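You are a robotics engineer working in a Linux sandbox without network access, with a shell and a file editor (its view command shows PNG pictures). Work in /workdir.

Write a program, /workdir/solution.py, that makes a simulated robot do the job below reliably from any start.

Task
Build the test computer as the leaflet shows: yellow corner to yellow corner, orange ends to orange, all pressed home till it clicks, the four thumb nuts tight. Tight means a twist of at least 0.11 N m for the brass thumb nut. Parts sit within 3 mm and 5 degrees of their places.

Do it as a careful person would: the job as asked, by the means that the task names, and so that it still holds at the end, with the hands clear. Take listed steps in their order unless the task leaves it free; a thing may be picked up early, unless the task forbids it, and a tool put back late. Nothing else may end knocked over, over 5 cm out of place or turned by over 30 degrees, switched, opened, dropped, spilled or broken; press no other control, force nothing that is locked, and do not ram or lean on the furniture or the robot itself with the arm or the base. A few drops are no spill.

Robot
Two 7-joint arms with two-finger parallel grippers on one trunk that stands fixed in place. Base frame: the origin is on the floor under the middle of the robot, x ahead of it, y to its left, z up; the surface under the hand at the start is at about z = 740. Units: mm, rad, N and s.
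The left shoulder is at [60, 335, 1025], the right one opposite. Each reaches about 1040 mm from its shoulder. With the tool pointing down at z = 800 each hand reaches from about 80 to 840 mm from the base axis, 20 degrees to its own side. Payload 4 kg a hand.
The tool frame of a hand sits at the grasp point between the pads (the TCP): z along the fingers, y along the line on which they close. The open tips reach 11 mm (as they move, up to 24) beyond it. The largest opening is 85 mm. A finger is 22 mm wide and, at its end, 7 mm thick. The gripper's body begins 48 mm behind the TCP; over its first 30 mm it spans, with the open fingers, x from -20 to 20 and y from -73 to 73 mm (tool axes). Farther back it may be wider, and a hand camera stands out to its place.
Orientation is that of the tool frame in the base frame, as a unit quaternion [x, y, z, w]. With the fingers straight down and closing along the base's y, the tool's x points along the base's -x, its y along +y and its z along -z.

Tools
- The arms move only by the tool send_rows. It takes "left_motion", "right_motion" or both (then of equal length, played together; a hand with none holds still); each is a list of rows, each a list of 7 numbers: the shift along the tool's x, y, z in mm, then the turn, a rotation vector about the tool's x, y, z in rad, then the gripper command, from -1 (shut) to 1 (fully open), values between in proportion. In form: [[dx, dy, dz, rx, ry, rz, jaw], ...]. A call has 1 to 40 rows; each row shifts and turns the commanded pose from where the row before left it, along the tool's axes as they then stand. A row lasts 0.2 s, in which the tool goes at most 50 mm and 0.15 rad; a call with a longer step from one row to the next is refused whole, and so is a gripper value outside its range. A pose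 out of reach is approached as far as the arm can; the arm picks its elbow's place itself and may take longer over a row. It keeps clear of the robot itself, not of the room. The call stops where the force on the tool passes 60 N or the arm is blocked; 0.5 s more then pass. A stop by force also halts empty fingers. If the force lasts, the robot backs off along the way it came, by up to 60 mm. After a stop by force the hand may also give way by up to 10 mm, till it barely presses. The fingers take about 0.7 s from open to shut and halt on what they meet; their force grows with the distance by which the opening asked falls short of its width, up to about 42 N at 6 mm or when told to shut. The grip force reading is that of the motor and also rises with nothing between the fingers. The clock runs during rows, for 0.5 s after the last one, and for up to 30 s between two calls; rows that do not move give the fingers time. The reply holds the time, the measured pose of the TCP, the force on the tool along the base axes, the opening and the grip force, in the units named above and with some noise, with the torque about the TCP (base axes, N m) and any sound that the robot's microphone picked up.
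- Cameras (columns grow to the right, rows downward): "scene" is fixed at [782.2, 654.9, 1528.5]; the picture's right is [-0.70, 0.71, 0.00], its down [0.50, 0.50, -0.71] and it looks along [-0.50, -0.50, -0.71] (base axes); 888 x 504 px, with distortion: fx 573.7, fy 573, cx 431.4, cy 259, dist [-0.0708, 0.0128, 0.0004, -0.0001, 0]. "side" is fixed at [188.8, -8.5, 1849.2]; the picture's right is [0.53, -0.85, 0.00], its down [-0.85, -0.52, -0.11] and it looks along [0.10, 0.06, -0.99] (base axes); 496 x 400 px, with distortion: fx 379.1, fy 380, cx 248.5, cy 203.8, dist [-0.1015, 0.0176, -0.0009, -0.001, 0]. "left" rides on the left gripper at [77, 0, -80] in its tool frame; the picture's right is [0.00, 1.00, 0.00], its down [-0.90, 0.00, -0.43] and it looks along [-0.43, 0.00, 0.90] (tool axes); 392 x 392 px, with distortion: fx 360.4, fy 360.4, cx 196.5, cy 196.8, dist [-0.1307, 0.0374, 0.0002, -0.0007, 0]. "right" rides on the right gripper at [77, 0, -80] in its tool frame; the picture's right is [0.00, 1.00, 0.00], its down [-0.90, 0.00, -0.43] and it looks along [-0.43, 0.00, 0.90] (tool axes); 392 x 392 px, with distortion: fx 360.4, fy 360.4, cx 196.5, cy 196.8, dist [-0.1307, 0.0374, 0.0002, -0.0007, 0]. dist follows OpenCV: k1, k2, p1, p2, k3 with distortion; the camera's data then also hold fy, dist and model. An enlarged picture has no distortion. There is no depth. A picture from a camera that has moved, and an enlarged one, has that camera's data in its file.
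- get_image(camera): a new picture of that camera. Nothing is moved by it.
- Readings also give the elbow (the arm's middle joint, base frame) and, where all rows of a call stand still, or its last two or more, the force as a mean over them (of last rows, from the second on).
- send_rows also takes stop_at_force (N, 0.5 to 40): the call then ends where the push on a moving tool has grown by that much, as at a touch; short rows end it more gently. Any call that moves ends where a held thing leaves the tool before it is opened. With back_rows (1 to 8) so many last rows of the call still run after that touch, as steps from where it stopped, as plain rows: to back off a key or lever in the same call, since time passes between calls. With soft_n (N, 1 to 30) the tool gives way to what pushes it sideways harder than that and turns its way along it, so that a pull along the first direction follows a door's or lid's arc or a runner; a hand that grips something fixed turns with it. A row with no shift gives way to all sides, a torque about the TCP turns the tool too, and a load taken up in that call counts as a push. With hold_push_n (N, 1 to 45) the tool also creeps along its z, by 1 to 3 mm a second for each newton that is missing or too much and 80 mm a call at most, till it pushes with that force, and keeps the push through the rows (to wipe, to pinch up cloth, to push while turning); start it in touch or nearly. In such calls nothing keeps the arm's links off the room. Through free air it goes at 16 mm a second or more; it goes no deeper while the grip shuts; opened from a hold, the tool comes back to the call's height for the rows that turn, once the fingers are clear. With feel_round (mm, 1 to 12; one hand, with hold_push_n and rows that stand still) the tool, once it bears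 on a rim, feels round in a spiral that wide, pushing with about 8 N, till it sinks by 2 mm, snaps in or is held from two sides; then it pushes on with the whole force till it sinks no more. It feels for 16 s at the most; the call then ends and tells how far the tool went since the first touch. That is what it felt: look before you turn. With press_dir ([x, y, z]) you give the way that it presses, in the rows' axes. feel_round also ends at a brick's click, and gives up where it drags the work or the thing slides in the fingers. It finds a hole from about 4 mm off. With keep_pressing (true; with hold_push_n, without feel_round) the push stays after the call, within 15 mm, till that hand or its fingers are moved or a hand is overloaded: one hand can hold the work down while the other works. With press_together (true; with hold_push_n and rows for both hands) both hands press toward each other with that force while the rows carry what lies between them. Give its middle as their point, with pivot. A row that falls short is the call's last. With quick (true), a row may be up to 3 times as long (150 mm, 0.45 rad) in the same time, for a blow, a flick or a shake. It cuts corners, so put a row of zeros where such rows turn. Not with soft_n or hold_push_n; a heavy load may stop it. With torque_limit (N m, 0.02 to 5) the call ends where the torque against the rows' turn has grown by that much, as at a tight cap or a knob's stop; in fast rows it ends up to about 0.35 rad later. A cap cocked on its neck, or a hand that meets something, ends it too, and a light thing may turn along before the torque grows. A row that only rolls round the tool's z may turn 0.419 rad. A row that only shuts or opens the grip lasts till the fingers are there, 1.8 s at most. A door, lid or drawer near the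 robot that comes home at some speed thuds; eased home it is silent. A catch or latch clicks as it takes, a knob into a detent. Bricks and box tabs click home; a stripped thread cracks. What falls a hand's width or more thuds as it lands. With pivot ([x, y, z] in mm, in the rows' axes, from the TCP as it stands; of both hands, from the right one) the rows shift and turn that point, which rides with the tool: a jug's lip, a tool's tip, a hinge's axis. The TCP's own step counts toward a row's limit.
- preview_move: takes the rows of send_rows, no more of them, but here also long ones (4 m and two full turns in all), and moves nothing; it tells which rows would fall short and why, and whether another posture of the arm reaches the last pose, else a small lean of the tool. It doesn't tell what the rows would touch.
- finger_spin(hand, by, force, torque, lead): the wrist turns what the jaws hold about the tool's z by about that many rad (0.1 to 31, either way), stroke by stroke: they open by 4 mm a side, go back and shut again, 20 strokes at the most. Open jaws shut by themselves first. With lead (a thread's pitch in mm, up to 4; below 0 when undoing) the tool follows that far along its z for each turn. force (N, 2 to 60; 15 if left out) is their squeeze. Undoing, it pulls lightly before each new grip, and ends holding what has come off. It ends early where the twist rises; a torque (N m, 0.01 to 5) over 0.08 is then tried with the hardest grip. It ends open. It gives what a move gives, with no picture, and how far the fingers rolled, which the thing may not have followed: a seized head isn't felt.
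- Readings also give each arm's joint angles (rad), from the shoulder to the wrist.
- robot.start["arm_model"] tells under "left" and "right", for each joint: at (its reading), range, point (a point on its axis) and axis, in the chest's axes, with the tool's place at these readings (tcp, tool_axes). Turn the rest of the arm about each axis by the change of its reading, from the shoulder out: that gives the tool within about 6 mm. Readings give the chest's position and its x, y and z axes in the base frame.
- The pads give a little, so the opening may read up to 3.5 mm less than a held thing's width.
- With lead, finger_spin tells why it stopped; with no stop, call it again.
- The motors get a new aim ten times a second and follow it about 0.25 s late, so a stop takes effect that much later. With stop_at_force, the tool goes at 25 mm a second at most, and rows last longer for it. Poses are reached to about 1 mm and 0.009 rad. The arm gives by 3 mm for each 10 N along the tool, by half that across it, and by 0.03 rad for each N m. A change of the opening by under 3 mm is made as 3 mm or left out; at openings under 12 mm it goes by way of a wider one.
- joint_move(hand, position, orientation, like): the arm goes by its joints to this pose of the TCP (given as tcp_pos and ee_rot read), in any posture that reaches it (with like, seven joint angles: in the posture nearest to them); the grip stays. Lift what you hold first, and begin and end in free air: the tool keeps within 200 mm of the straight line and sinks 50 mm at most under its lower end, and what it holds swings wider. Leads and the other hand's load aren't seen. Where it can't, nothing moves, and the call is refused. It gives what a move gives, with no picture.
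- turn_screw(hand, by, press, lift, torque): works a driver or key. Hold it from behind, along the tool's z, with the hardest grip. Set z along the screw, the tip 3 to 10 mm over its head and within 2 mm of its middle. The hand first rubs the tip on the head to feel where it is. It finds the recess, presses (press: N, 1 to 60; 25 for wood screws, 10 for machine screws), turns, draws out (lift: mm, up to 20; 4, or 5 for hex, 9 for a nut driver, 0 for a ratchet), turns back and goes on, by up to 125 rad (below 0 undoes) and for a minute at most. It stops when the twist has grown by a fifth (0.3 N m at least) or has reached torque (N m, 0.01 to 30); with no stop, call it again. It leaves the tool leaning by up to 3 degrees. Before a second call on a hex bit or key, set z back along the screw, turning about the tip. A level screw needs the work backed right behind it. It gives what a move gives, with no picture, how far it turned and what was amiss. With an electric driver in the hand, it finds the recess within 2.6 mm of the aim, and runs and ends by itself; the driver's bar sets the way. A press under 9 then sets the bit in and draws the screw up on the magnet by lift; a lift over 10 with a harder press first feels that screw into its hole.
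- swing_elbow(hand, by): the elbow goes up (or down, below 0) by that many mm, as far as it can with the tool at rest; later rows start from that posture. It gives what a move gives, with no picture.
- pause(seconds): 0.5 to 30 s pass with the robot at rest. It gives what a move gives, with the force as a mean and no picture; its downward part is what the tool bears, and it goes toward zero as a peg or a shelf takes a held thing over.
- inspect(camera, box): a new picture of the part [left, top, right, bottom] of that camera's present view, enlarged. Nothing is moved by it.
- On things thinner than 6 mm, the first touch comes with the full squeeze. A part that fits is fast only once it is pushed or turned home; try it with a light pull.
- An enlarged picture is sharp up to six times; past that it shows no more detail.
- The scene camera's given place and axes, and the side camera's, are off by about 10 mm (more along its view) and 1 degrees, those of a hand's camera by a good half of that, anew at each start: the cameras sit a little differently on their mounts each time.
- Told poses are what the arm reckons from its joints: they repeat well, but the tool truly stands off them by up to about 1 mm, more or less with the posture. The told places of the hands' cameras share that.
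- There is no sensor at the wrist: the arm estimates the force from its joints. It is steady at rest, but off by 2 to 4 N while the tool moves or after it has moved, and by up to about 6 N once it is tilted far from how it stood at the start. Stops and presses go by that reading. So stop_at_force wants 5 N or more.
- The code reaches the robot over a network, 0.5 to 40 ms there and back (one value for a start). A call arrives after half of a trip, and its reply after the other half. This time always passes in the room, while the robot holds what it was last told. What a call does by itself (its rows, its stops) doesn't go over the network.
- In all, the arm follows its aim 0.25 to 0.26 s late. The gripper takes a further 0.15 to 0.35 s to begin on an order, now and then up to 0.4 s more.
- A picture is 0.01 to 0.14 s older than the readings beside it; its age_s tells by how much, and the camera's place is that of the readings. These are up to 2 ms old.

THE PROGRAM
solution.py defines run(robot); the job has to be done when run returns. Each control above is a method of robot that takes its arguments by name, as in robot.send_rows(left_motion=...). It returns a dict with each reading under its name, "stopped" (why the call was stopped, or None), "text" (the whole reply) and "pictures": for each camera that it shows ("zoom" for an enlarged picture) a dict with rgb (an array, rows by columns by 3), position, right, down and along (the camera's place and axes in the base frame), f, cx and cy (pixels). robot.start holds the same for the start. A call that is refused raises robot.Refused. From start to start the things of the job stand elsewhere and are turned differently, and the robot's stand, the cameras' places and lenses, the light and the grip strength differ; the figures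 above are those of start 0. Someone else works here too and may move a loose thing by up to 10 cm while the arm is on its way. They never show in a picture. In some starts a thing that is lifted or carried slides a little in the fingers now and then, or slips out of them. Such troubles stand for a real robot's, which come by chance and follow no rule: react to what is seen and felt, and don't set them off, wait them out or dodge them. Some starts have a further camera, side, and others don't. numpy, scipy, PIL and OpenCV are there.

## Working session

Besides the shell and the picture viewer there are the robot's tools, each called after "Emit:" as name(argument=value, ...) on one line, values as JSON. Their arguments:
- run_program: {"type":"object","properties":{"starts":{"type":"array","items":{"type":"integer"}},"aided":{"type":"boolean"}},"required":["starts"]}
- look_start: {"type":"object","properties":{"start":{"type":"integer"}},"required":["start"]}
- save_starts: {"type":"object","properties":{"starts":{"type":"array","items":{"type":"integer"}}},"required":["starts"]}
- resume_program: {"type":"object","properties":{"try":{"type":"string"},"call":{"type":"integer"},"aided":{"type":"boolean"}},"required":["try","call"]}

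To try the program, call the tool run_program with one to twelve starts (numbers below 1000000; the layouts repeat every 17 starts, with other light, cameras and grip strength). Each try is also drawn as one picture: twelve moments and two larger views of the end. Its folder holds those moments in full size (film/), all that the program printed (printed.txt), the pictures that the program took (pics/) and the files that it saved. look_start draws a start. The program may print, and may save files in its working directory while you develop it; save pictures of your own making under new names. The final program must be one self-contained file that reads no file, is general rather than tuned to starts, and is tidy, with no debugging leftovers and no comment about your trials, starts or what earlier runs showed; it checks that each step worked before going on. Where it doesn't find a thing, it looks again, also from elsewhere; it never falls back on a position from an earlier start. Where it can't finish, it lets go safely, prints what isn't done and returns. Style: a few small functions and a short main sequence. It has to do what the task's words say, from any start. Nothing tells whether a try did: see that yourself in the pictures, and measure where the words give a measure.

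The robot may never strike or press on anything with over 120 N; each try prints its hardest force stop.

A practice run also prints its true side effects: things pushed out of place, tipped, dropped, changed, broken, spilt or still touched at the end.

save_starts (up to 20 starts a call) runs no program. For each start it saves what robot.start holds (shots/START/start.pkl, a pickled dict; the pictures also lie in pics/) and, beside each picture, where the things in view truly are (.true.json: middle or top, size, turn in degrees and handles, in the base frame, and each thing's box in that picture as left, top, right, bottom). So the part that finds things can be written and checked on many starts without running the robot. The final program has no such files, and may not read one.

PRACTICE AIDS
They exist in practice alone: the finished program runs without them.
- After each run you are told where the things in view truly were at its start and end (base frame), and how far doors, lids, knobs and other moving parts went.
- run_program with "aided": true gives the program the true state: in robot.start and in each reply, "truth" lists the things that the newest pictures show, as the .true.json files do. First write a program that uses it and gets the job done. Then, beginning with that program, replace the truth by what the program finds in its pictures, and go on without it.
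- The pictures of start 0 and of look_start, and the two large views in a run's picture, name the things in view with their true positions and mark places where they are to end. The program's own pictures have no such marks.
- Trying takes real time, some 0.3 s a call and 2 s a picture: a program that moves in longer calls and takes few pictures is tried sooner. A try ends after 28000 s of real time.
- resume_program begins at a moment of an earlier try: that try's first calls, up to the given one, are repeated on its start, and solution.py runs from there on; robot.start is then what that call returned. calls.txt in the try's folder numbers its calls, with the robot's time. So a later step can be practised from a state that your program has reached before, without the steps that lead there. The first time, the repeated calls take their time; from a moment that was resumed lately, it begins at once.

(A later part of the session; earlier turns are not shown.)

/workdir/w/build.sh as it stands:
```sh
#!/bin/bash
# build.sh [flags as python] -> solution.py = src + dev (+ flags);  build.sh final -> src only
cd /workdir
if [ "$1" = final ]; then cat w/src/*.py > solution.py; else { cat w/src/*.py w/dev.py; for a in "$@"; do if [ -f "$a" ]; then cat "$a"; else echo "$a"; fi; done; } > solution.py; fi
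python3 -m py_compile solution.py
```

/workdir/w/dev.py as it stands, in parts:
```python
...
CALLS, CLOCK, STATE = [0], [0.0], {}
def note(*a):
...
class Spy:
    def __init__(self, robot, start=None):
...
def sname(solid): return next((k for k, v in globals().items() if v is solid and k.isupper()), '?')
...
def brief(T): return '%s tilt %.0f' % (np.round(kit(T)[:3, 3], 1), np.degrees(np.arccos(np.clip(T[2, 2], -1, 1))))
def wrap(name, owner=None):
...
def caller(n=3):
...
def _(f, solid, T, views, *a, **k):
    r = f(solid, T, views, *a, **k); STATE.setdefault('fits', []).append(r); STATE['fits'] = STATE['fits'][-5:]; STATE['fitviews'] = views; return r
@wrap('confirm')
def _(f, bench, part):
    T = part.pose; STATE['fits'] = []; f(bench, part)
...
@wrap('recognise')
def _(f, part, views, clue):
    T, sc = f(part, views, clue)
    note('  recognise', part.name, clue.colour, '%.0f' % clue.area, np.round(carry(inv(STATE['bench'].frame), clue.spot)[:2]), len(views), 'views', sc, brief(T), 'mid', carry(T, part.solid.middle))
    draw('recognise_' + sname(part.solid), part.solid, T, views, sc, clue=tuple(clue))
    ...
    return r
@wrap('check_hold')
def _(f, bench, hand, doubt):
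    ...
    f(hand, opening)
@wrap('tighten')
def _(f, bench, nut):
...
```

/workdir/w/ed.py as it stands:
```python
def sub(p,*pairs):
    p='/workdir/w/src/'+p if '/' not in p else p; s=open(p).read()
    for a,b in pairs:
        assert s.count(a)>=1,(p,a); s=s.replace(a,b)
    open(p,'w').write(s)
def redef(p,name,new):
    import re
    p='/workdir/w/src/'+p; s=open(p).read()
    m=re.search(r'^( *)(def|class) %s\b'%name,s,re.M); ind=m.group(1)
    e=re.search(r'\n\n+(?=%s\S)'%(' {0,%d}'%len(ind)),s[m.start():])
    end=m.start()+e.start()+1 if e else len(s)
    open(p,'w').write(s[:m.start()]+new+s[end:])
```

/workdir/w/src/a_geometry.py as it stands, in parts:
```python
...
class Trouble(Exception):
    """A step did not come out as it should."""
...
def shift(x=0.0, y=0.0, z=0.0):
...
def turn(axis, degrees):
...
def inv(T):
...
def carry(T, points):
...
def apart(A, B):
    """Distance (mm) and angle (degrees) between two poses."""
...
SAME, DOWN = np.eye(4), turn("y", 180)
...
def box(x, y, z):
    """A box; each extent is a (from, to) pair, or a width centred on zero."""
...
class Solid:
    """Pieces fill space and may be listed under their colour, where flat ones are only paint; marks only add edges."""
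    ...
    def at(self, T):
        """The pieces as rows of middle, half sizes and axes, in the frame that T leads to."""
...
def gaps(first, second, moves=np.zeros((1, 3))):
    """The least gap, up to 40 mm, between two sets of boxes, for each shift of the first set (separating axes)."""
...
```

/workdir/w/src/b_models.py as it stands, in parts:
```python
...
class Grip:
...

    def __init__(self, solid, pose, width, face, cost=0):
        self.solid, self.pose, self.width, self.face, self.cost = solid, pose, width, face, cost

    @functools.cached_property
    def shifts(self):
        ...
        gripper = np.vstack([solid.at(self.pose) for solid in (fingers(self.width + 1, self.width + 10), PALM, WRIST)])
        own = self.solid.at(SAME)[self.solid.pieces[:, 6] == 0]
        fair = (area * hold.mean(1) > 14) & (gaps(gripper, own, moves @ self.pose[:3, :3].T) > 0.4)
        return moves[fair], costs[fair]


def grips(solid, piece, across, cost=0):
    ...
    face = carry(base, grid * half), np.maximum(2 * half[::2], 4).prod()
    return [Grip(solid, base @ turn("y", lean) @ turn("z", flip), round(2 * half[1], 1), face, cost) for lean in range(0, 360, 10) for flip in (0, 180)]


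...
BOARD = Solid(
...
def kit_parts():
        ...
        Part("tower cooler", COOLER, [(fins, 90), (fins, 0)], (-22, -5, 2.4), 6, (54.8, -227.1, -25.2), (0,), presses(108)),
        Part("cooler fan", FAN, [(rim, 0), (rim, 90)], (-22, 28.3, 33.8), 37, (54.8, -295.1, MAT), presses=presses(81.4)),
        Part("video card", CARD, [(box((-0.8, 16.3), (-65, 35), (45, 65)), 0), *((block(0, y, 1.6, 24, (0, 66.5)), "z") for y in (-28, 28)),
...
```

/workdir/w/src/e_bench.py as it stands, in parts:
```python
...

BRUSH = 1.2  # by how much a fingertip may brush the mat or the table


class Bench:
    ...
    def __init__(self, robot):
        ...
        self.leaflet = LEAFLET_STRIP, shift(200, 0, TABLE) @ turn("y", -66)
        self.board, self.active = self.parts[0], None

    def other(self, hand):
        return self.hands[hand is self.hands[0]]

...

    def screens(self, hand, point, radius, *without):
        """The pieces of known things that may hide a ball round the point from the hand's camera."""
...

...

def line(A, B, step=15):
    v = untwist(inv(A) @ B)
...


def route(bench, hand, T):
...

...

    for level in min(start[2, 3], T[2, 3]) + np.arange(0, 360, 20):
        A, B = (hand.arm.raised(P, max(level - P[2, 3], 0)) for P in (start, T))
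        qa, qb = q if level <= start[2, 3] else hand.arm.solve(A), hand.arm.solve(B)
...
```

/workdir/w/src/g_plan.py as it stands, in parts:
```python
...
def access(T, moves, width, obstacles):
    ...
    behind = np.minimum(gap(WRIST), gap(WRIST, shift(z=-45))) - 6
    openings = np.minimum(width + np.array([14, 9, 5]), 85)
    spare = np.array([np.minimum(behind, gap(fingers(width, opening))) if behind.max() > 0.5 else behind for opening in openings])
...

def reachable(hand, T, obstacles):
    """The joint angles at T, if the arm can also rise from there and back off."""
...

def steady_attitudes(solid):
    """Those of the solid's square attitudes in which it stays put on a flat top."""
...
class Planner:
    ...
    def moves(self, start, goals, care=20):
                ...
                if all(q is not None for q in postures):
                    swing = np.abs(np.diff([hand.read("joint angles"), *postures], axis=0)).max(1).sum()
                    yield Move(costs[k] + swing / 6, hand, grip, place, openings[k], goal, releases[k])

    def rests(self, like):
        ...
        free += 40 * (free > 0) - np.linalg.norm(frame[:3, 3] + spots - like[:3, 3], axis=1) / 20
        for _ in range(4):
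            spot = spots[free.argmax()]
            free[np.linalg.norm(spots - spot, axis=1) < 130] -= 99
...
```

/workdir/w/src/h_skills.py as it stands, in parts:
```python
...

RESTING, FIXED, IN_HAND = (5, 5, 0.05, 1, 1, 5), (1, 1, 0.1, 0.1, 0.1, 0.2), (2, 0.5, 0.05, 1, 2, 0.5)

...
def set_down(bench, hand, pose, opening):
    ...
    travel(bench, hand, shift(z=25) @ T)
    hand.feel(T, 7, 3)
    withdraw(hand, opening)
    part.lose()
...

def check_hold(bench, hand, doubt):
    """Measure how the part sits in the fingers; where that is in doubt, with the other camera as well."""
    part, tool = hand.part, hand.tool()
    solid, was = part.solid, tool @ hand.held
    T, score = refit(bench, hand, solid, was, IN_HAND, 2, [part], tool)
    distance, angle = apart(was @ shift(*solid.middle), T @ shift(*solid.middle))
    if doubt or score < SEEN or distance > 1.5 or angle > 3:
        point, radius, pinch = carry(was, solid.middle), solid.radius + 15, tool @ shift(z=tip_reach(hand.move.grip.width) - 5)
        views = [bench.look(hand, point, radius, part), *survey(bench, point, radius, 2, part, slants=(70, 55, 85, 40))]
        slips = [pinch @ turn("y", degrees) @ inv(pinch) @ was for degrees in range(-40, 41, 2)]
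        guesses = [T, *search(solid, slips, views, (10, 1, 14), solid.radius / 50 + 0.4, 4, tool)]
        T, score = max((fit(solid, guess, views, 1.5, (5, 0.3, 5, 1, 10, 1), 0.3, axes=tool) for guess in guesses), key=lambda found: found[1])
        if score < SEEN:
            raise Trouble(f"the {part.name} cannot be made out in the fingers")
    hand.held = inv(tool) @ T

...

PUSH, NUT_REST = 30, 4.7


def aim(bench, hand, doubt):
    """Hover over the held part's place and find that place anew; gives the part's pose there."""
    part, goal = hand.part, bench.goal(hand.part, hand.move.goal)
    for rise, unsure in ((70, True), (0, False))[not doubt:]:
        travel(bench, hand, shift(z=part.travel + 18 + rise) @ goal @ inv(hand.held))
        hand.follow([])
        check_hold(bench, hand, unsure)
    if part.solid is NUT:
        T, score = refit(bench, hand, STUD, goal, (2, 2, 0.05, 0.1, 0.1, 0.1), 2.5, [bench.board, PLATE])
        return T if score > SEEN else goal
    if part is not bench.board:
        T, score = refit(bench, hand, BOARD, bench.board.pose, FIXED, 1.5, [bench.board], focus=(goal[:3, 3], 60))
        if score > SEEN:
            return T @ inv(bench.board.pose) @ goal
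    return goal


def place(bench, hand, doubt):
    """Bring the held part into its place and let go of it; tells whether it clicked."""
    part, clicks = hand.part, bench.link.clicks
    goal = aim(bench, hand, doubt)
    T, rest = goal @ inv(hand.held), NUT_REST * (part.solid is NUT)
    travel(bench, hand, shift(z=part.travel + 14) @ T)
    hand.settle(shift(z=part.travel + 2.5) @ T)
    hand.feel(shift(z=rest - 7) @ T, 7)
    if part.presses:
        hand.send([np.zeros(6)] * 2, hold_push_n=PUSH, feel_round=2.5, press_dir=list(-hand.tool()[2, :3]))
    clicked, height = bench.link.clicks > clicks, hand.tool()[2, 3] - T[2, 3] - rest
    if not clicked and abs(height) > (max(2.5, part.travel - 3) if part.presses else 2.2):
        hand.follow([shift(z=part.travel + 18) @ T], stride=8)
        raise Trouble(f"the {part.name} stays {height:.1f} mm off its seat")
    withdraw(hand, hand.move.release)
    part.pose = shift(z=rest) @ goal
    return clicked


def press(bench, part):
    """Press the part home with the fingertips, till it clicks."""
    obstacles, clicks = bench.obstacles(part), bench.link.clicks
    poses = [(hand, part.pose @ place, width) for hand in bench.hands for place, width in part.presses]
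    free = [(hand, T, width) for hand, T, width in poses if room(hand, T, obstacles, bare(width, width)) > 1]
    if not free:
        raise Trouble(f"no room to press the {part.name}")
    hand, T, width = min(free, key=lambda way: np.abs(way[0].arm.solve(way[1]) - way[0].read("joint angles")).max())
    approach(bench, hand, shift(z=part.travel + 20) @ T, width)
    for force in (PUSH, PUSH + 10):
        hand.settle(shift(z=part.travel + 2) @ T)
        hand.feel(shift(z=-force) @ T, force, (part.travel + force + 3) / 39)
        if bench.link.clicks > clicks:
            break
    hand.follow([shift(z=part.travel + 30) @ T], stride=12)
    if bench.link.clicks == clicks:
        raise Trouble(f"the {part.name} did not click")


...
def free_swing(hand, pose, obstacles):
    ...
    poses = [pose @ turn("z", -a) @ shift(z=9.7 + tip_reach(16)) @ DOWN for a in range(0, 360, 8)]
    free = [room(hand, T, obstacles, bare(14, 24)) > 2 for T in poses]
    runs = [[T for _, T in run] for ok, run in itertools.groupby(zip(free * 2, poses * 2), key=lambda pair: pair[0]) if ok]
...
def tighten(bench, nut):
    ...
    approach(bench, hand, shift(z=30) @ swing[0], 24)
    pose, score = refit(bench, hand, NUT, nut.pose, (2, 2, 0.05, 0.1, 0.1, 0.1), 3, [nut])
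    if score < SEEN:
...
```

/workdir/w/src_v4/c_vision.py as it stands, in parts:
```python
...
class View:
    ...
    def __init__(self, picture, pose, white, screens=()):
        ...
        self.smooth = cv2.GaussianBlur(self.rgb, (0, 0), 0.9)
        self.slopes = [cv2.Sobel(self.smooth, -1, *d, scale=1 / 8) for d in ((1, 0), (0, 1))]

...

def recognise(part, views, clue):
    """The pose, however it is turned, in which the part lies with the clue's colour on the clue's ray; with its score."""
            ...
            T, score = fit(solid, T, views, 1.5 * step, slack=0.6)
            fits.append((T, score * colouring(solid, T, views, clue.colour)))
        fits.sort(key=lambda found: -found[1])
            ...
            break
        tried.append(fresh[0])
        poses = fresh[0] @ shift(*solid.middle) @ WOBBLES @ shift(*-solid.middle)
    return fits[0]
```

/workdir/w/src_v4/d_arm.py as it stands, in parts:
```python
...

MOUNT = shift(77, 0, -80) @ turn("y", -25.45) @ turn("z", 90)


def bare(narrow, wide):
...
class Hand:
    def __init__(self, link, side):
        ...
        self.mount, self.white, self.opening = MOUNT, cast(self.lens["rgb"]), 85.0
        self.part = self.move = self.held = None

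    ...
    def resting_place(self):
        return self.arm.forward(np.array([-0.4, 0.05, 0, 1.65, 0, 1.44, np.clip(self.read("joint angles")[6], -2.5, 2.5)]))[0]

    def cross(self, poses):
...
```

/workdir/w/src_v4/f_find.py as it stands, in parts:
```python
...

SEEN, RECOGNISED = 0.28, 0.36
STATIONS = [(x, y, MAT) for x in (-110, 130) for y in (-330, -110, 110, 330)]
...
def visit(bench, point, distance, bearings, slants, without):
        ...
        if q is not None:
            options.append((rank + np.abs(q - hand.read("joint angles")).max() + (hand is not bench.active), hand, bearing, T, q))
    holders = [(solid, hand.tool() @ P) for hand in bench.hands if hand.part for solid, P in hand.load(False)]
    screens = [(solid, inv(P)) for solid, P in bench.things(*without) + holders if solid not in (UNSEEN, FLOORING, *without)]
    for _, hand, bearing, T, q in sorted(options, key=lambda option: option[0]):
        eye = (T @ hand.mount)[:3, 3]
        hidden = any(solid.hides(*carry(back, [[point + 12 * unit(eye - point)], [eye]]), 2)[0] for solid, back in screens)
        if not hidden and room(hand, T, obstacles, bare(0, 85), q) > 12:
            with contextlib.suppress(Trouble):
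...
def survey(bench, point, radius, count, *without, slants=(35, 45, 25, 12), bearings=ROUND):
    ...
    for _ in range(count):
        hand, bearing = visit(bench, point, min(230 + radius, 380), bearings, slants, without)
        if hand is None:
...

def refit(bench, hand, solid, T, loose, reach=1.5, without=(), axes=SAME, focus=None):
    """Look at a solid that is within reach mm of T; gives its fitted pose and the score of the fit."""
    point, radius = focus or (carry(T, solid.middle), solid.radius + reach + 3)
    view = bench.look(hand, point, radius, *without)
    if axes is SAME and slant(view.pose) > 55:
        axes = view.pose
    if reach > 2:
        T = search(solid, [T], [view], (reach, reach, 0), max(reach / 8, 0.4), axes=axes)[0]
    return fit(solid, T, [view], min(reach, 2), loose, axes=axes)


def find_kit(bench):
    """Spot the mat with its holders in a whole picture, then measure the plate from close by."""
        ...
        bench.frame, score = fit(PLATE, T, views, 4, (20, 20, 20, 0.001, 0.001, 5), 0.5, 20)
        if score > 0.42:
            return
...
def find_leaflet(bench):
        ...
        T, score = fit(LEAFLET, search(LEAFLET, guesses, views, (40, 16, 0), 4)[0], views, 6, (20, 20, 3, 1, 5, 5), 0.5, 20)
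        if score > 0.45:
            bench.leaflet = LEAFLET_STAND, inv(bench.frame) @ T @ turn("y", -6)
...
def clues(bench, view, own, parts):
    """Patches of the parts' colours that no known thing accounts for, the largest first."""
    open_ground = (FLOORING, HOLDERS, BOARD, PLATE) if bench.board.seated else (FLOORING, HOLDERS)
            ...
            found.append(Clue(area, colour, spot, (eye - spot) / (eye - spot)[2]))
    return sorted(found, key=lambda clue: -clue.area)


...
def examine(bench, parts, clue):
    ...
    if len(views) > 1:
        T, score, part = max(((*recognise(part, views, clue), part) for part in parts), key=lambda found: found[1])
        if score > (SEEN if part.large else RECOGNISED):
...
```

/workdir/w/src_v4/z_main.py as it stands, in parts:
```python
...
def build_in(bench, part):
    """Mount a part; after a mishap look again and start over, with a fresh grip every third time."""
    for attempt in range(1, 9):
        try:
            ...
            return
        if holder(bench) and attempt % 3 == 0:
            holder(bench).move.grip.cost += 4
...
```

View /workdir/w/a.png

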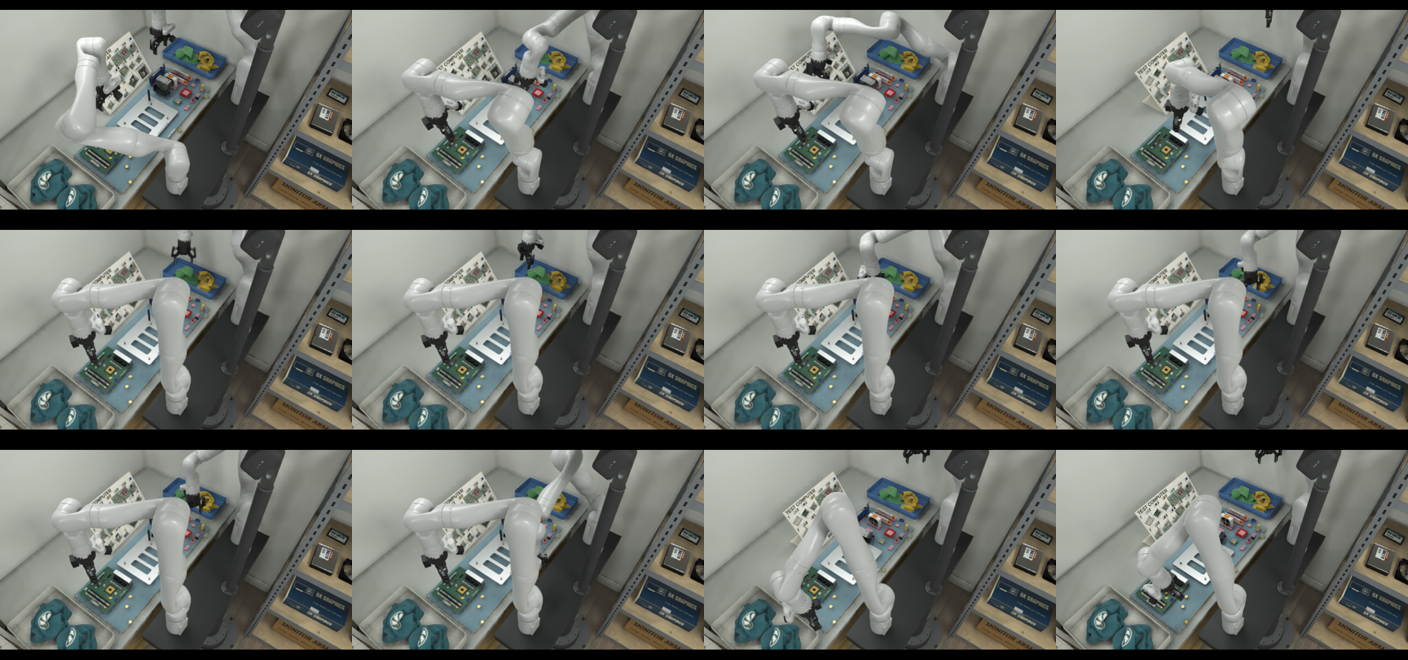

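```bash
cd /workdir; cat > w/t22.py <<'E'
exec(open('/workdir/w/tools.py').read())
d=rundir('024_start20'); V,D=meta(d)
st=[m for m in D if 'stock' in m][0]; T=st['stock'][13]; mid=carry(T,COOLER.middle)
ims=[];ks=[]
for c in sorted(V):
    if c<50: continue
    v=getview(d,V,c); v.screens=[]
    rows=v.visible_edges(COOLER,T)
    if len(rows)>150:
        P,sc=fit(COOLER,T,[v],1.5,(1,1,.1,1,1,1),0.5); print(c,len(rows),'%.2f'%sc,'tcp dist %.0f'%np.linalg.norm(v.tool[:3,3]-mid)); ims.append(overlay(v,[(COOLER,T)]));ks.append(str(c))
mont(ims,5,names=ks,scale=.6)
import re
for l in open(d+'/raw.txt'):
    m=re.match(r'\[(\d+) ([\d.]+)\] \w+ ([lr]) \d+ .*?(\[[-\d., ]*\]) F',l)
    if m:
        p=np.array(eval(m[4])); dd=np.linalg.norm(p-mid)
        if dd<200: print(m[1],m[2],m[3],'%.0f'%dd,np.round(p-mid))
E
python3 w/t22.py
```

```text
57 1094 0.54 tcp dist 215
60 1410 0.51 tcp dist 215
63 194 0.68 tcp dist 183
66 308 0.50 tcp dist 218
69 841 0.45 tcp dist 299
72 283 0.47 tcp dist 264
117 305 0.12 tcp dist 303
147 789 0.24 tcp dist 285
159 584 0.13 tcp dist 295
162 770 0.18 tcp dist 297
165 965 0.13 tcp dist 293
39 60.0 l 198 [-88. -95. 150.]
40 60.8 l 198 [-88. -95. 150.]
61 85.8 r 184 [ 72. -41. 164.]
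62 86.5 r 183 [ 72. -41. 163.]
73 98.1 r 173 [-114.  -60.  115.]
74 98.9 r 172 [-113.  -61.  115.]
76 101.3 r 130 [-56. -27. 114.]
77 102.0 r 130 [-56. -27. 114.]
79 103.9 r 175 [ -55. -113.  122.]
80 104.7 r 174 [ -54. -112.  121.]
82 107.1 r 138 [-53. -41. 121.]
83 107.8 r 139 [-53. -41. 121.]
85 109.4 r 179 [ -63. -128.  108.]
86 110.1 r 179 [ -62. -128.  108.]
91 115.5 r 167 [-121.    6.  114.]
92 116.2 r 166 [-121.    5.  114.]
94 118.7 r 200 [-153.   59.  115.]
95 119.4 r 200 [-152.   59.  115.]
97 121.5 r 171 [-132.  -20.  106.]
98 122.3 r 171 [-132.  -20.  106.]
100 124.7 r 187 [-132.  -80.  105.]
101 125.4 r 186 [-132.  -80.  105.]
106 130.1 r 185 [-133.  -77.  103.]
107 130.8 r 185 [-133.  -77.  103.]
130 156.5 r 174 [-135.  -53.   95.]
131 157.2 r 174 [-135.  -53.   95.]
```

View /workdir/w/a.png

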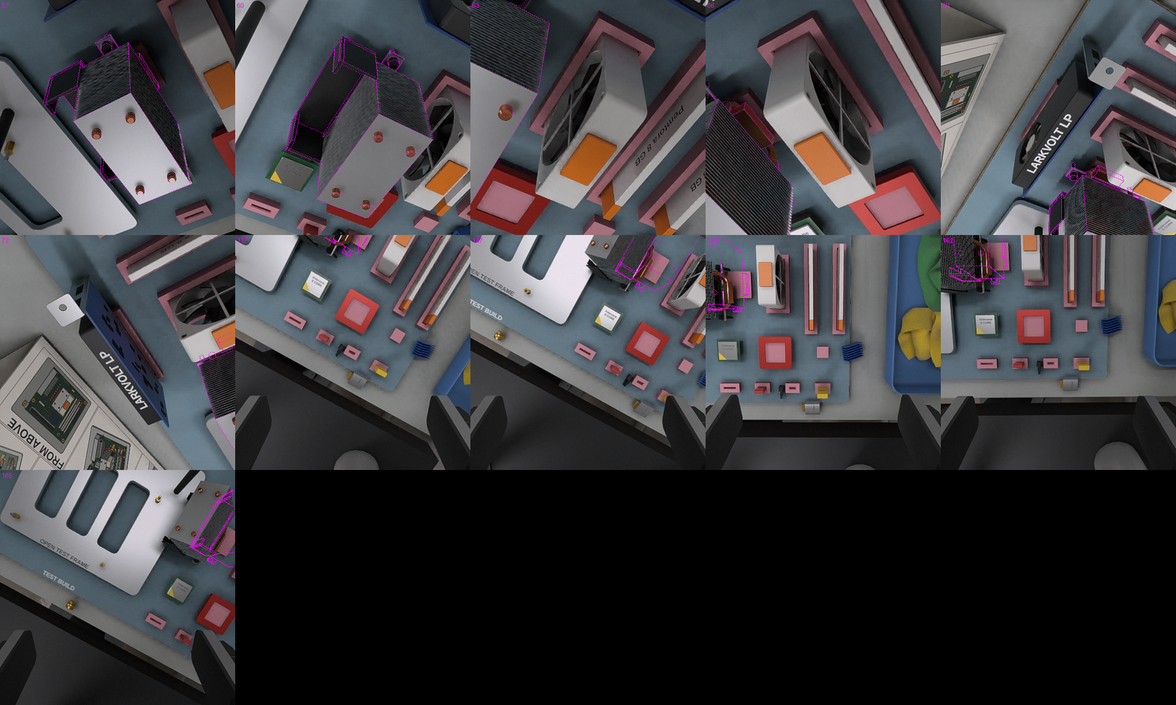

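```bash
cd /workdir; cp -r w/src w/src_v5; python3 - <<'E'
exec(open('/workdir/w/ed.py').read())
sub('c_vision.py',
("self.slopes = [cv2.Sobel(self.smooth, -1, *d, scale=1 / 8) for d in ((1, 0), (0, 1))]",
 "self.slopes = [cv2.Sobel(22 * np.sqrt(self.smooth + 4), -1, *d, scale=1 / 8) for d in ((1, 0), (0, 1))]"),
("def recognise(part, views, clue):","def recognise(part, views, clue, likelihood):"),
("fits.append((T, score * colouring(solid, T, views, clue.colour)))","fits.append((T, score * colouring(solid, T, views, clue.colour) * likelihood(part, T)))"))

sub('b_models.py',
("""    def __init__(self, solid, pose, width, face, cost=0):
        self.solid, self.pose, self.width, self.face, self.cost = solid, pose, width, face, cost
""","""    def __init__(self, solid, pose, width, face, rolls, cost):
        self.solid, self.pose, self.width, self.face, self.rolls, self.cost = solid, pose, width, face, rolls, cost
"""),
("""        own = self.solid.at(SAME)[self.solid.pieces[:, 6] == 0]
""","""        own = self.solid.at(SAME)
        own[:, 3:5] *= 1 - 0.3 * self.solid.pieces[:, 6:]
"""),
("round(2 * half[1], 1), face, cost) for lean in range(0, 360, 10) for flip in (0, 180)]",
 "round(2 * half[1], 1), face, piece[6], cost)\n            for lean in range(0, 360, 10) for flip in (0, 180)]"),
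("(-22, 28.3, 33.8), 37,","(-22, 28.3, 33.8), 80,"))

sub('d_arm.py',
("""        return self.arm.forward(np.array([-0.4, 0.05, 0, 1.65, 0, 1.44, np.clip(self.read("joint angles")[6], -2.5, 2.5)]))[0]
""","""        return self.arm.forward(np.r_[REST[:6], np.clip(self.read("joint angles")[6], -2.5, 2.5)])[0]
"""),
("""MOUNT = shift(77, 0, -80) @ turn("y", -25.45) @ turn("z", 90)
""","""MOUNT = shift(77, 0, -80) @ turn("y", -25.45) @ turn("z", 90)
REST, BERTH = np.array([-0.4, 0.05, 0, 1.65, 0, 1.44, 0]), Solid([box(230, 230, (-310, 125))])
"""),
("self.part = self.move = self.held = None","self.part = self.move = self.held = self.barred = None"))

sub('e_bench.py',
("""        self.board, self.active = self.parts[0], None
""","""        self.board, self.active = self.parts[0], None
        for hand in self.hands:
            self.other(hand).barred = np.vstack([hand.arm.limbs(REST), BERTH.at(hand.arm.forward(REST)[0])])
"""),
("""    def screens(self, hand""",'''    def likelihood(self, part, T):
        """A factor for how well a part can be at T: neither sunk into a known thing nor afloat."""
        pieces, obstacles = part.solid.at(T), self.obstacles(part)
        core = pieces[[pieces[:, 3:6].prod(1).argmax()]]
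        core[:, 3:6] *= 0.4
        sunk = gaps(core, obstacles)[0] < 0 and np.any(np.array(apart(T, self.goal(part, T))) > (10, 20))
        return 0.3 if sunk else 0.6 if gaps(pieces, obstacles)[0] > 4 else 1

    def screens(self, hand'''),
("""def line(A, B, step=15):""",'''def posture(hand, T, obstacles):
    """The joint angles at T, if the arm is clear there of things and of the other's resting place, and can rise and back off."""
    q = hand.arm.solve(T)
    if q is not None and gaps(limbs := hand.arm.limbs(q), obstacles[3:]) > 12 and gaps(np.vstack([limbs, WRIST.at(T)]), hand.barred) > 15:
        if all(hand.arm.solve(P) is not None for P in (hand.arm.raised(T, 40), T @ shift(z=-50))):
            return q
    return None


def effort(hand, *postures):
    """How much the arm has to swing to go through these postures, and to reach across the trunk."""
    swings = np.abs(np.diff([hand.read("joint angles"), *postures], axis=0)).max(1)
    return swings.sum() + 15 * sum(max(q[0] - 0.55, 0) for q in postures)


def line(A, B, step=15):'''),
("""    for level in min(start[2, 3], T[2, 3]) + np.arange(0, 360, 20):
""","""    aloft = ALOFT if not hand.part and apart(start, T)[0] > 100 else 0
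    for level in sorted(min(start[2, 3], T[2, 3]) + np.arange(0, 360, 20), key=lambda level: level < aloft) if tight[1] > -2 else ():
"""),
("""BRUSH = 1.2  # by how much a fingertip may brush the mat or the table
""","""BRUSH = 1.2  # by how much a fingertip may brush the mat or the table
ALOFT = 895  # the height from which an empty hand passes over the tallest part
"""))

sub('g_plan.py',("reachable(","posture("),
("""                    swing = np.abs(np.diff([hand.read("joint angles"), *postures], axis=0)).max(1).sum()
                    yield Move(costs[k] + swing / 6, hand""","""                    yield Move(costs[k] + effort(hand, *postures) / 6, hand"""),
("openings = np.minimum(width + np.array([14, 9, 5]), 85)","openings = np.clip(width + np.array([14, 9, 5]), 12, 85)"))
s=open('w/src/g_plan.py').read(); i=s.index('def posture('); j=s.index('def steady_attitudes'); open('w/src/g_plan.py','w').write(s[:i]+s[j:])

sub('f_find.py',
("""options.append((rank + np.abs(q - hand.read("joint angles")).max() + (hand is not bench.active), hand, bearing, T, q))""",
 """options.append((rank + effort(hand, q) + (hand is not bench.active), hand, bearing, T))"""),
("for _, hand, bearing, T, q in sorted(options","for _, hand, bearing, T in sorted(options"),
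("if not hidden and room(hand, T, obstacles, bare(0, 85), q) > 12:","if not hidden and clearance(T, obstacles, bare(0, 85)) > 12 and posture(hand, T, obstacles) is not None:"),
("min(230 + radius, 380)","min(245 + radius, 380)"),
("recognise(part, views, clue), part)","recognise(part, views, clue, bench.likelihood), part)"),
("that no known thing accounts for, the largest first.","that no known thing accounts for."),
("    return sorted(found, key=lambda clue: -clue.area)\n","    return found\n"),
("""                    tried.append(fresh[0])
                    examine(bench, suspects(parts, fresh[0], least), fresh[0])
""","""                    tried.append(min(fresh, key=lambda clue: np.linalg.norm(clue.spot - place) / clue.area))
                    examine(bench, suspects(parts, tried[-1], least), tried[-1])


def watch(bench):
    \"\"\"Make sure that the tall loose parts are still where they were, as the hands pass close by them.\"\"\"
    tall = [part for part in bench.parts if part.solid in (COOLER, FAN, CARD) and part.pose is not None and not part.seated]
    views = tall and survey(bench, np.mean([carry(part.pose, part.solid.middle) for part in tall], axis=0), 200, 1, *tall, slants=(20, 8, 32))
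    for part, view in itertools.product(tall, views):
        view.screens = [(solid, T) for solid, T in bench.things(part) if solid not in (FLOORING, FURNITURE)]
        if fit(part.solid, part.pose, [view], 1.5, (1, 1, 0.1, 1, 1, 1), 0.5)[1] < RECOGNISED:
            confirm(bench, part)
    locate(bench, tall)
"""))
redef('f_find.py','refit','''def refit(bench, hand, solid, T, loose, reach=1.5, without=(), axes=SAME, focus=None):
    """Look at a solid that is within reach mm of T; gives its fitted pose and the score of the fit."""
    point, radius = focus or (carry(T, solid.middle), solid.radius + reach + 3)
    view, guesses = bench.look(hand, point, radius, *without), [T]
    if axes is SAME and slant(view.pose) > 55:
        axes = view.pose
    if reach > 2:
        tiles = [shift(*axes[:3, :2] @ place) @ T for place in itertools.product((-reach / 1.5, 0, reach / 1.5), repeat=2)]
        guesses += search(solid, tiles, [view], (reach / 3, reach / 3, 0), reach / 6.1, 3, axes)
    fits = [fit(solid, guess, [view], min(reach, 2), loose, rounds=16, axes=axes) for guess in guesses]
    return max(fits, key=lambda found: found[1] - apart(found[0], T)[0] / 60)
''')

sub('h_skills.py',("reachable(","posture("),
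("RESTING, FIXED, IN_HAND = (5, 5, 0.05, 1, 1, 5), (1, 1, 0.1, 0.1, 0.1, 0.2), (2, 0.5, 0.05, 1, 2, 0.5)",
 "RESTING, FIXED, UPRIGHT = (5, 5, 0.05, 1, 1, 5), (1, 1, 0.1, 0.1, 0.1, 0.2), (2, 2, 0.05, 0.1, 0.1, 0.1)"),
("(2, 2, 0.05, 0.1, 0.1, 0.1), 2.5","UPRIGHT, 2.5"),("(2, 2, 0.05, 0.1, 0.1, 0.1), 3,","UPRIGHT, 3,"),
("    hand.feel(T, 7, 3)\n","    hand.feel(shift(z=-2) @ T, 7, 2)\n"))
redef('h_skills.py','check_hold','''def check_hold(bench, hand, doubt):
    """Measure how the part sits in the fingers; where that is in doubt, with the other camera as well."""
    part, tool, roll = hand.part, hand.tool(), 10 if hand.move.grip.rolls else 0.7
    solid, was = part.solid, tool @ hand.held
    T, score = refit(bench, hand, solid, was, (2, 0.15, 0.05, roll, 2, roll), 2, [part], tool @ SIGHT_PLACE)
    distance, angle = apart(was @ shift(*solid.middle), T @ shift(*solid.middle))
    if doubt or score < SEEN or distance > 1.5 or angle > 3 + roll:
        point, radius, pinch = carry(was, solid.middle), solid.radius + 15, tool @ shift(z=tip_reach(hand.move.grip.width) - 5)
        views = [bench.look(hand, point, radius, part), *survey(bench, point, radius, 2, part, slants=(70, 55, 85, 40))]
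        slips = [pinch @ turn("y", degrees) @ inv(pinch) @ was for degrees in range(-40, 41, 2)]
        guesses = [T, *search(solid, slips, views, (10, 0, 14), solid.radius / 50 + 0.4, 4, tool)]
        T, score = max((fit(solid, guess, views, 1.5, (5, 0.15, 5, roll, 10, roll), 0.3, 16, tool) for guess in guesses), key=lambda found: found[1])
    if score > 0.7 * SEEN:
        hand.held = inv(tool) @ T
''')
redef('h_skills.py','aim','''def aim(bench, hand, doubt):
    """Hover over the held part's place and find that place anew; gives the part's pose there."""
    part, goal = hand.part, bench.goal(hand.part, hand.move.goal)
    for rise, unsure in ((70, True), (0, False))[not doubt:]:
        travel(bench, hand, shift(z=part.travel + 18 + rise) @ goal @ inv(hand.held))
        hand.follow([])
        check_hold(bench, hand, unsure)
    if part.solid is NUT:
        T, score = refit(bench, hand, STUD, goal, UPRIGHT, 2.5, [bench.board, PLATE])
        return shift(z=NUT_REST) @ (T if score > SEEN else goal)
    base = next(other for other in bench.parts if other.solid is (COOLER if part.solid is FAN else BOARD))
    if base is not part:
        T, score = refit(bench, hand, base.solid, base.pose, FIXED, 1.5, [base], focus=(goal[:3, 3], 80))
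        if score > SEEN:
            return T @ inv(base.pose) @ goal
    return goal
''')
redef('h_skills.py','place','''def place(bench, hand, doubt):
    """Bring the held part into its place and let go of it; tells whether it clicked."""
    def height():
        return hand.tool()[2, 3] - T[2, 3]

    def unclicked():
        return part.presses and bench.link.clicks == clicks

    part, clicks, goal = hand.part, bench.link.clicks, aim(bench, hand, doubt)
    T = goal @ inv(hand.held)
    if room(hand, T, bench.obstacles(), hand.load(False)) < -1.5:
        raise Trouble(f"the {part.name} has slid too far in the fingers")
    travel(bench, hand, shift(z=part.travel + 14) @ T)
    hand.settle(shift(z=part.travel + 2.5) @ T)
    hand.feel(shift(z=-8) @ T, 11 if part.presses else 7)
    if unclicked() and height() > ENTERED:
        hand.send([np.zeros(6)] * 2, hold_push_n=PUSH, feel_round=2.5, press_dir=list(-hand.tool()[2, :3]))
    elif unclicked():
        hand.feel(shift(z=-PUSH / 2) @ hand.tool(), PUSH - 4)
    if (unclicked() or not part.presses) and abs(off := height()) > (ENTERED + 0.8 if part.presses else 2.2):
        hand.follow([shift(z=part.travel + 18) @ T], stride=8)
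        raise Trouble(f"the {part.name} stays {off:.1f} mm off its seat")
    withdraw(hand, hand.move.release)
    part.pose = goal
    return not unclicked()
''')
redef('h_skills.py','press','''def press(bench, part):
    """Press the part home with the fingertips, till it clicks."""
    obstacles, clicks = bench.obstacles(part), bench.link.clicks
    poses = [(hand, part.pose @ place, width) for hand in bench.hands for place, width in part.presses]
    ways = [(effort(hand, q) + (hand is not bench.active), hand, T, width) for hand, T, width in poses
            if clearance(T, obstacles, bare(width, width)) > 1 and (q := posture(hand, T, obstacles)) is not None]
    if not ways:
        raise Trouble(f"no room to press the {part.name}")
    _, hand, T, width = min(ways, key=lambda way: way[0])
    approach(bench, hand, shift(z=25) @ T, width)
    for force in (PUSH, PUSH + 10):
        if bench.link.clicks == clicks:
            hand.settle(shift(z=7) @ T)
            hand.feel(shift(z=-force / 2) @ T, force)
    hand.follow([shift(z=35) @ T], stride=12)
    if bench.link.clicks == clicks:
        raise Trouble(f"the {part.name} did not click")
''')
sub('h_skills.py',("PUSH, NUT_REST = 30, 4.7","PUSH = 30  # the force that presses a part home\nENTERED = 3.2  # the height over its seat under which a part has entered its socket\nNUT_REST = 4.7  # the height over its seat at which a nut comes to rest on its stud"),
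("free = [room(hand, T, obstacles, bare(14, 24)) > 2 for T in poses]","free = [clearance(T, obstacles, bare(14, 24)) > 2 and posture(hand, T, obstacles) is not None for T in poses]"))
sub('z_main.py',("""    for _ in range(4):
        locate(bench, [part])""","""    watch(bench)
    for _ in range(4):
        locate(bench, [part])"""),
("with a fresh grip every third time","with a fresh grip every other time"),("range(1, 9)","range(1, 11)"),("attempt % 3 == 0","attempt % 2 == 0"))
sub('/workdir/w/dev.py',("def _(f, part, views, clue):\n    T, sc = f(part, views, clue)","def _(f, part, views, clue, likelihood):\n    T, sc = f(part, views, clue, likelihood)"),
("'views', sc, brief(T)","'views', sc, 'L', likelihood(part, T), brief(T)"),
("@wrap('tighten')","""@wrap('watch')
def _(f, bench):
    STATE['watch'] = []; f(bench); note('  watch', *STATE.pop('watch'))
@wrap('tighten')"""),
("STATE['fitviews'] = views; return r","STATE['fitviews'] = views\n    if caller(2) == 'watch': STATE['watch'].append('%s %.2f' % (sname(solid), r[1]))\n    return r"))
E
sed -i 's/reachable(/posture(/' w/pl.py; cat w/off.py; w/build.sh 'SKIP_TIGHT=True'
```

```text
exec(open('/workdir/w/tools.py').read())
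class Fake:
    class Refused(Exception): pass
    def __init__(self,s): self.start=pickle.load(open(f'/workdir/shots/{s}/start.pkl','rb'))
def offset(s): return np.array({0:(0,0),3:(0,0),11:(0,0),4:(0,-150),5:(0,-150),6:(0,-150),15:(0,-150),16:(0,-200),9:(150,-350),12:(150,-450)}.get(s%17,(0,-100))+(0,))
def demo(s):
    b=Bench(Fake(s)); b.frame=shift(*(np.array((398.2,117.1,778.2))+offset(s)))
    for p in b.parts:
        if p.home is not None: p.pose=b.frame@p.home
    b.board.pose=b.frame@shift(59.8,267.9,-11.6)
    return b
def setq(b,h,q,w=85):
    T=h.arm.forward(np.array(q))[0]; r=dict(b.link.readings); r[h.side+'_joint angles']=list(q); r[h.side+'_tcp_pos']=T[:3,3]; r[h.side+'_ee_rot']=Rotation.from_matrix(T[:3,:3]).as_quat(); r[h.side+'_width']=w; b.link.readings=r
```

```bash
cd /workdir; cat > w/t23.py <<'E'
exec(open('/workdir/w/tools.py').read())
d=rundir(sys.argv[1]); V,D=meta(d)
class B:
    def look(self,*a): return self.v
for m in D:
    if 'label' in m and re.search('grasp',m['label']):
        b=B(); b.v=getview(d,V,m['views'][0]); s=globals()[m['solid']]; t0=time.time()
        T,sc=refit(b,None,s,m['T0'],RESTING,5)
        print(m['label'],'%.2f -> %.2f'%(m['score'],sc),carry(m['T'],s.middle)-carry(m['T0'],s.middle),carry(T,s.middle)-carry(m['T0'],s.middle),'%.1fs'%(time.time()-t0))
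        if s is HEAT_SINK:
            for dy in (-4.07,0,4.07): 
                P,sc=fit(s,T@shift(x=dy),[b.v],2,RESTING,rounds=16); print('   ',dy,sc,colouring(s,P,[b.v]),carry(P,s.middle)-carry(m['T0'],s.middle))
E
python3 w/t23.py 025_start27 | cut -c1-130; cat > w/t24.py <<'E'
exec(open('/workdir/w/tools.py').read())
for d in sorted(glob.glob('/workdir/runs/02[34]_*')):
    V,D=meta(d); st=[m for m in D if 'stock' in m]
    if not st: continue
    P=st[0]['stock']; parts=kit_parts(); out=[]
    for c in sorted(V):
        if V[c]['radius']<199 or c<70: continue
        v=getview(d,V,c)
        for k in (13,14,15):
            if P[k] is None: continue
            s=parts[k].solid
            if not v.inside(v.project(carry(P[k],s.middle)),30): continue
            v.screens=[(p.solid,T) for j,(p,T) in enumerate(zip(parts,P)) if j!=k and T is not None]+[(HOLDERS,st[0]['frame'])]
            out.append('%d:%.2f/%.2f'%(k,fit(s,P[k],[v],1.5,(1,1,.1,1,1,1),.5)[1],fit(s,shift(20,20)@P[k],[v],1.5,(1,1,.1,1,1,1),.5)[1]))
    print(d[-7:],*out[:12])
E
python3 w/t24.py
```

```text
200_grasp_BOARD 0.55 -> 0.59 [-0.29  1.11  0.01] [-0.29  1.05  0.01] 0.4s
230_grasp_NUT 0.50 -> 0.53 [ 0.44  0.24 -0.  ] [ 0.45  0.21 -0.  ] 0.2s
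250_grasp_NUT 0.60 -> 0.64 [-0.53  0.25 -0.  ] [-0.54  0.25 -0.  ] 0.1s
270_grasp_NUT 0.59 -> 0.64 [ 0.44  0.07 -0.  ] [ 0.45  0.06 -0.  ] 0.1s
295_grasp_PROCESSOR 0.54 -> 0.57 [ 0.65 -0.54  0.01] [ 0.66 -0.54  0.01] 0.2s
325_grasp_FRAME 0.60 -> 0.63 [-0.55 -0.32  0.01] [-0.52 -0.35  0.01] 0.2s
354_grasp_HEAT_SINK 0.68 -> 0.76 [-0.64 -4.45 -0.  ] [-0.34 -0.31  0.  ] 0.2s
    -4.07 0.7273599686006266 1.0596774193548386 [-0.64 -4.49  0.03]
    0 0.760747962669397 1.1246031746031746 [-0.34 -0.33  0.  ]
    4.07 0.6147726027809346 1.0108695652173914 [-0.05  3.67 -0.03]
400_grasp_HEAT_SINK 0.62 -> 0.69 [-0.35 -0.31 -0.  ] [-0.36 -0.32  0.  ] 0.3s
    -4.07 0.6246848754640995 1.0719512195121952 [ 3.73 -0.4   0.01]
    0 0.6934417692683255 1.1286666666666667 [-0.36 -0.31  0.  ]
    4.07 0.6069149863222637 0.9900000000000001 [-4.43 -0.21 -0.01]
423_grasp_WIRELESS 0.47 -> 0.49 [-0.86 -0.47  0.  ] [-0.88 -0.44  0.  ] 0.2s
752_grasp_WIRELESS 0.50 -> 0.53 [ 1.11 -0.17  0.  ] [ 1.09 -0.21 -0.  ] 0.2s
777_grasp_SECURITY 0.54 -> 0.57 [ 0.15 -0.43  0.  ] [ 0.13 -0.42  0.  ] 0.2s
800_grasp_BEEPER 0.55 -> 0.61 [-0.43 -0.39 -0.  ] [-0.44 -0.37 -0.  ] 0.2s
847_grasp_BEEPER 0.54 -> 0.58 [0.45 0.68 0.  ] [ 0.45  0.68 -0.  ] 0.2s
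926_grasp_BEEPER 0.53 -> 0.58 [1.06 0.7  0.  ] [ 1.06  0.7  -0.  ] 0.2s
1002_grasp_BEEPER 0.39 -> 0.44 [ 0.07  0.1  -0.  ] [ 0.05  0.13 -0.  ] 0.2s
1045_grasp_BOOT_STICK 0.59 -> 0.64 [ 0.1   0.08 -0.  ] [ 0.06  0.11 -0.  ] 0.2s
1070_grasp_MEMORY 0.87 -> 0.85 [-0.64 -0.46  0.  ] [-0.58 -0.52  0.  ] 0.2s
1101_grasp_MEMORY 0.86 -> 0.83 [-0.46 -0.59  0.  ] [-0.38 -0.65  0.  ] 0.2s
1136_grasp_MEMORY 0.52 -> 0.48 [0.95 0.42 0.  ] [0.2  0.43 0.  ] 0.2s
1170_grasp_MEMORY 0.49 -> 0.35 [-3.13 -5.81  0.  ] [-0.18  1.33  0.  ] 0.2s
1204_grasp_MEMORY 0.72 -> 0.64 [-0.41 -0.59  0.  ] [-0.48 -0.83  0.  ] 0.2s
1235_grasp_COOLER 0.57 -> 0.61 [-0.35 -0.39  0.  ] [-0.37 -0.42  0.  ] 0.2s
1267_grasp_FAN 0.50 -> 0.50 [-0.35  0.06  0.  ] [-0.36  0.05  0.  ] 0.2s
1297_grasp_CARD 0.56 -> 0.62 [-0.33 -0.15  0.  ] [-0.37 -0.18  0.  ] 0.2s
1337_grasp_NUT 0.68 -> 0.71 [ 0.68 -0.47 -0.  ] [ 0.69 -0.48 -0.  ] 0.1s
start18 13:0.61/0.13 14:0.61/0.18 15:0.77/0.13 14:0.29/0.15 13:0.57/0.19 14:0.55/0.20 15:0.74/0.09 13:0.64/0.18
start23 14:0.64/0.29
start27 14:0.63/0.14 14:0.64/0.16
start17 13:0.60/0.17 14:0.69/0.10 15:0.66/0.38
start19 13:0.49/0.24 13:0.56/0.24 14:0.58/0.15 13:0.52/0.29
start20 14:0.60/0.11
start21 14:0.63/0.17
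start22 14:0.66/0.15 14:0.68/0.19
start24 14:0.64/0.15
start25 14:0.62/0.28 13:0.65/0.12 14:0.61/0.29 15:0.62/0.28 13:0.54/0.11
```

```bash
cd /workdir; time python3 w/t18.py '(10,0,4)' | cut -c1-170
```

```text
== 10
   0 mainboard 0s [tilt 0 sl0 l c3 w23 o37/37 g0]
   1 thumb nut 0s [tilt 1 sl1 r c6 w16 o30/30 g0]
   2 thumb nut 3s [tilt 1 sl9 l c5 w16 o30/30 g10]
   3 thumb nut 2s [tilt 1 sl9 l c5 w16 o30/30 g10]
   4 processor 1s [tilt 0 sl0 r c7 w32 o46/46 g0]
   5 socket fr 1s [tilt 0 sl0 r c8 w57 o71/71 g0]
   6 chipset h 1s [tilt 0 sl10 r c6 w36 o50/50 g10]
   7 wireless  7s [tilt 90 sl13 r c10 w33 o47/47 g50][tilt 90 sl60 r c12 w8 o22/22 g30]
   8 security  1s [tilt 0 sl10 r c4 w6 o20/20 g10]
   9 beeper mo 6s [tilt 90 sl4 l c6 w12 o26/26 g4][tilt 90 sl60 r c13 w12 o26/26 g30]
  10 boot stic 1s [tilt 0 sl10 r c5 w16 o30/30 g10]
  11 memory mo 0s [tilt 3 sl3 r c5 w6 o20/20 g0]
  12 memory mo 0s [tilt 3 sl3 r c7 w6 o20/15 g0]
  13 tower coo 0s [tilt 0 sl0 r c3 w40 o54/54 g0]
  14 cooler fa 0s [tilt 0 sl0 r c6 w80 o85/85 g0]
  15 video car 0s [tilt 2 sl2 r c3 w17 o31/31 g0]
  16 thumb nut 7s [tilt 1 sl20 l c8 w16 o30/30 g20]
== 0
   0 mainboard 0s [tilt 0 sl0 l c3 w23 o37/37 g0]
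   1 thumb nut 1s [tilt 1 sl1 r c7 w16 o25/30 g0]
   2 thumb nut 3s [tilt 1 sl9 l c5 w16 o30/30 g10]
   3 thumb nut 0s [tilt 0 sl0 l c4 w16 o30/30 g0]
   4 processor 0s [tilt 0 sl0 l c7 w32 o46/46 g0]
   5 socket fr 0s [tilt 0 sl0 r c8 w57 o71/71 g0]
   6 chipset h 1s [tilt 15 sl11 r c7 w26 o40/40 g10]
   7 wireless  6s [tilt 91 sl40 l c19 w33 o47/47 g50][tilt 90 sl40 l c15 w8 o22/22 g50]
   8 security  0s [tilt 0 sl0 l c5 w6 o20/20 g0]
   9 beeper mo 0s [tilt 91 sl42 l c24 w12 o17/26 g50]
  10 boot stic 1s [tilt 0 sl10 r c5 w8 o22/22 g10]
  11 memory mo 0s [tilt 1 sl1 l c4 w6 o20/20 g0]
  12 memory mo 0s [tilt 2 sl2 r c7 w6 o20/15 g0]
  13 tower coo 0s [tilt 0 sl0 l c3 w40 o54/54 g0]
  14 cooler fa 1s [tilt 0 sl0 r c7 w80 o85/85 g0]
  15 video car 0s [tilt 0 sl0 r c4 w17 o31/31 g0]
  16 thumb nut 3s [tilt 1 sl11 l c6 w16 o30/30 g10]
== 4
   0 mainboard 0s [tilt 0 sl0 l c4 w23 o37/37 g0]
   1 thumb nut 2s [tilt 1 sl20 l c9 w16 o30/30 g20]
   2 thumb nut 3s [tilt 1 sl9 l c5 w16 o30/30 g10]
   3 thumb nut 1s [tilt 0 sl0 r c7 w16 o30/30 g0]
   4 processor 0s [tilt 1 sl1 r c7 w32 o46/46 g0]
   5 socket fr 1s [tilt 0 sl0 r c8 w57 o71/71 g0]
   6 chipset h 1s [tilt 21 sl9 r c9 w36 o50/50 g30]
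   7 wireless  9s [tilt 90 sl20 r c11 w33 o42/45 g34 > l c12 w8 o22/22 g40]
   8 security  1s [tilt 0 sl20 r c6 w6 o20/20 g20]
   9 beeper mo 5s [tilt 90 sl12 l c7 w12 o21/26 g0][tilt 90 sl40 l c16 w12 o26/26 g50]
  10 boot stic 1s [tilt 1 sl10 r c4 w8 o22/22 g10]
  11 memory mo 1s [tilt 1 sl1 r c6 w6 o15/20 g0]
  12 memory mo 0s [tilt 2 sl2 r c7 w6 o20/15 g0]
  13 tower coo 0s [tilt 0 sl0 r c3 w40 o54/54 g0]
  14 cooler fa 1s [tilt 0 sl0 r c6 w80 o85/85 g0]
  15 video car 7s [tilt 84 sl7 r c3 w50 o64/62 g63 > l c5 w17 o31/31 g0]
  16 thumb nut 0s [tilt 1 sl1 r c6 w16 o30/30 g0]
real	1m28.759s
user	1m28.596s
sys	0m0.268s
```

```bash
cd /workdir; python3 - <<'E'
exec(open('/workdir/w/ed.py').read())
sub('f_find.py',("SEEN, RECOGNISED = 0.28, 0.36","SEEN, RECOGNISED, CLEAR = 0.28, 0.36, 0.43  # scores of a fit"),("0.5)[1] < RECOGNISED","0.5)[1] < CLEAR"),("if score > 0.42:","if score > CLEAR:"),("if score > 0.45:","if score > CLEAR:"),("> 0.44:","> CLEAR + 0.03:"))
E
w/build.sh 'SKIP_TIGHT=True'
```

```text
(no output)
```

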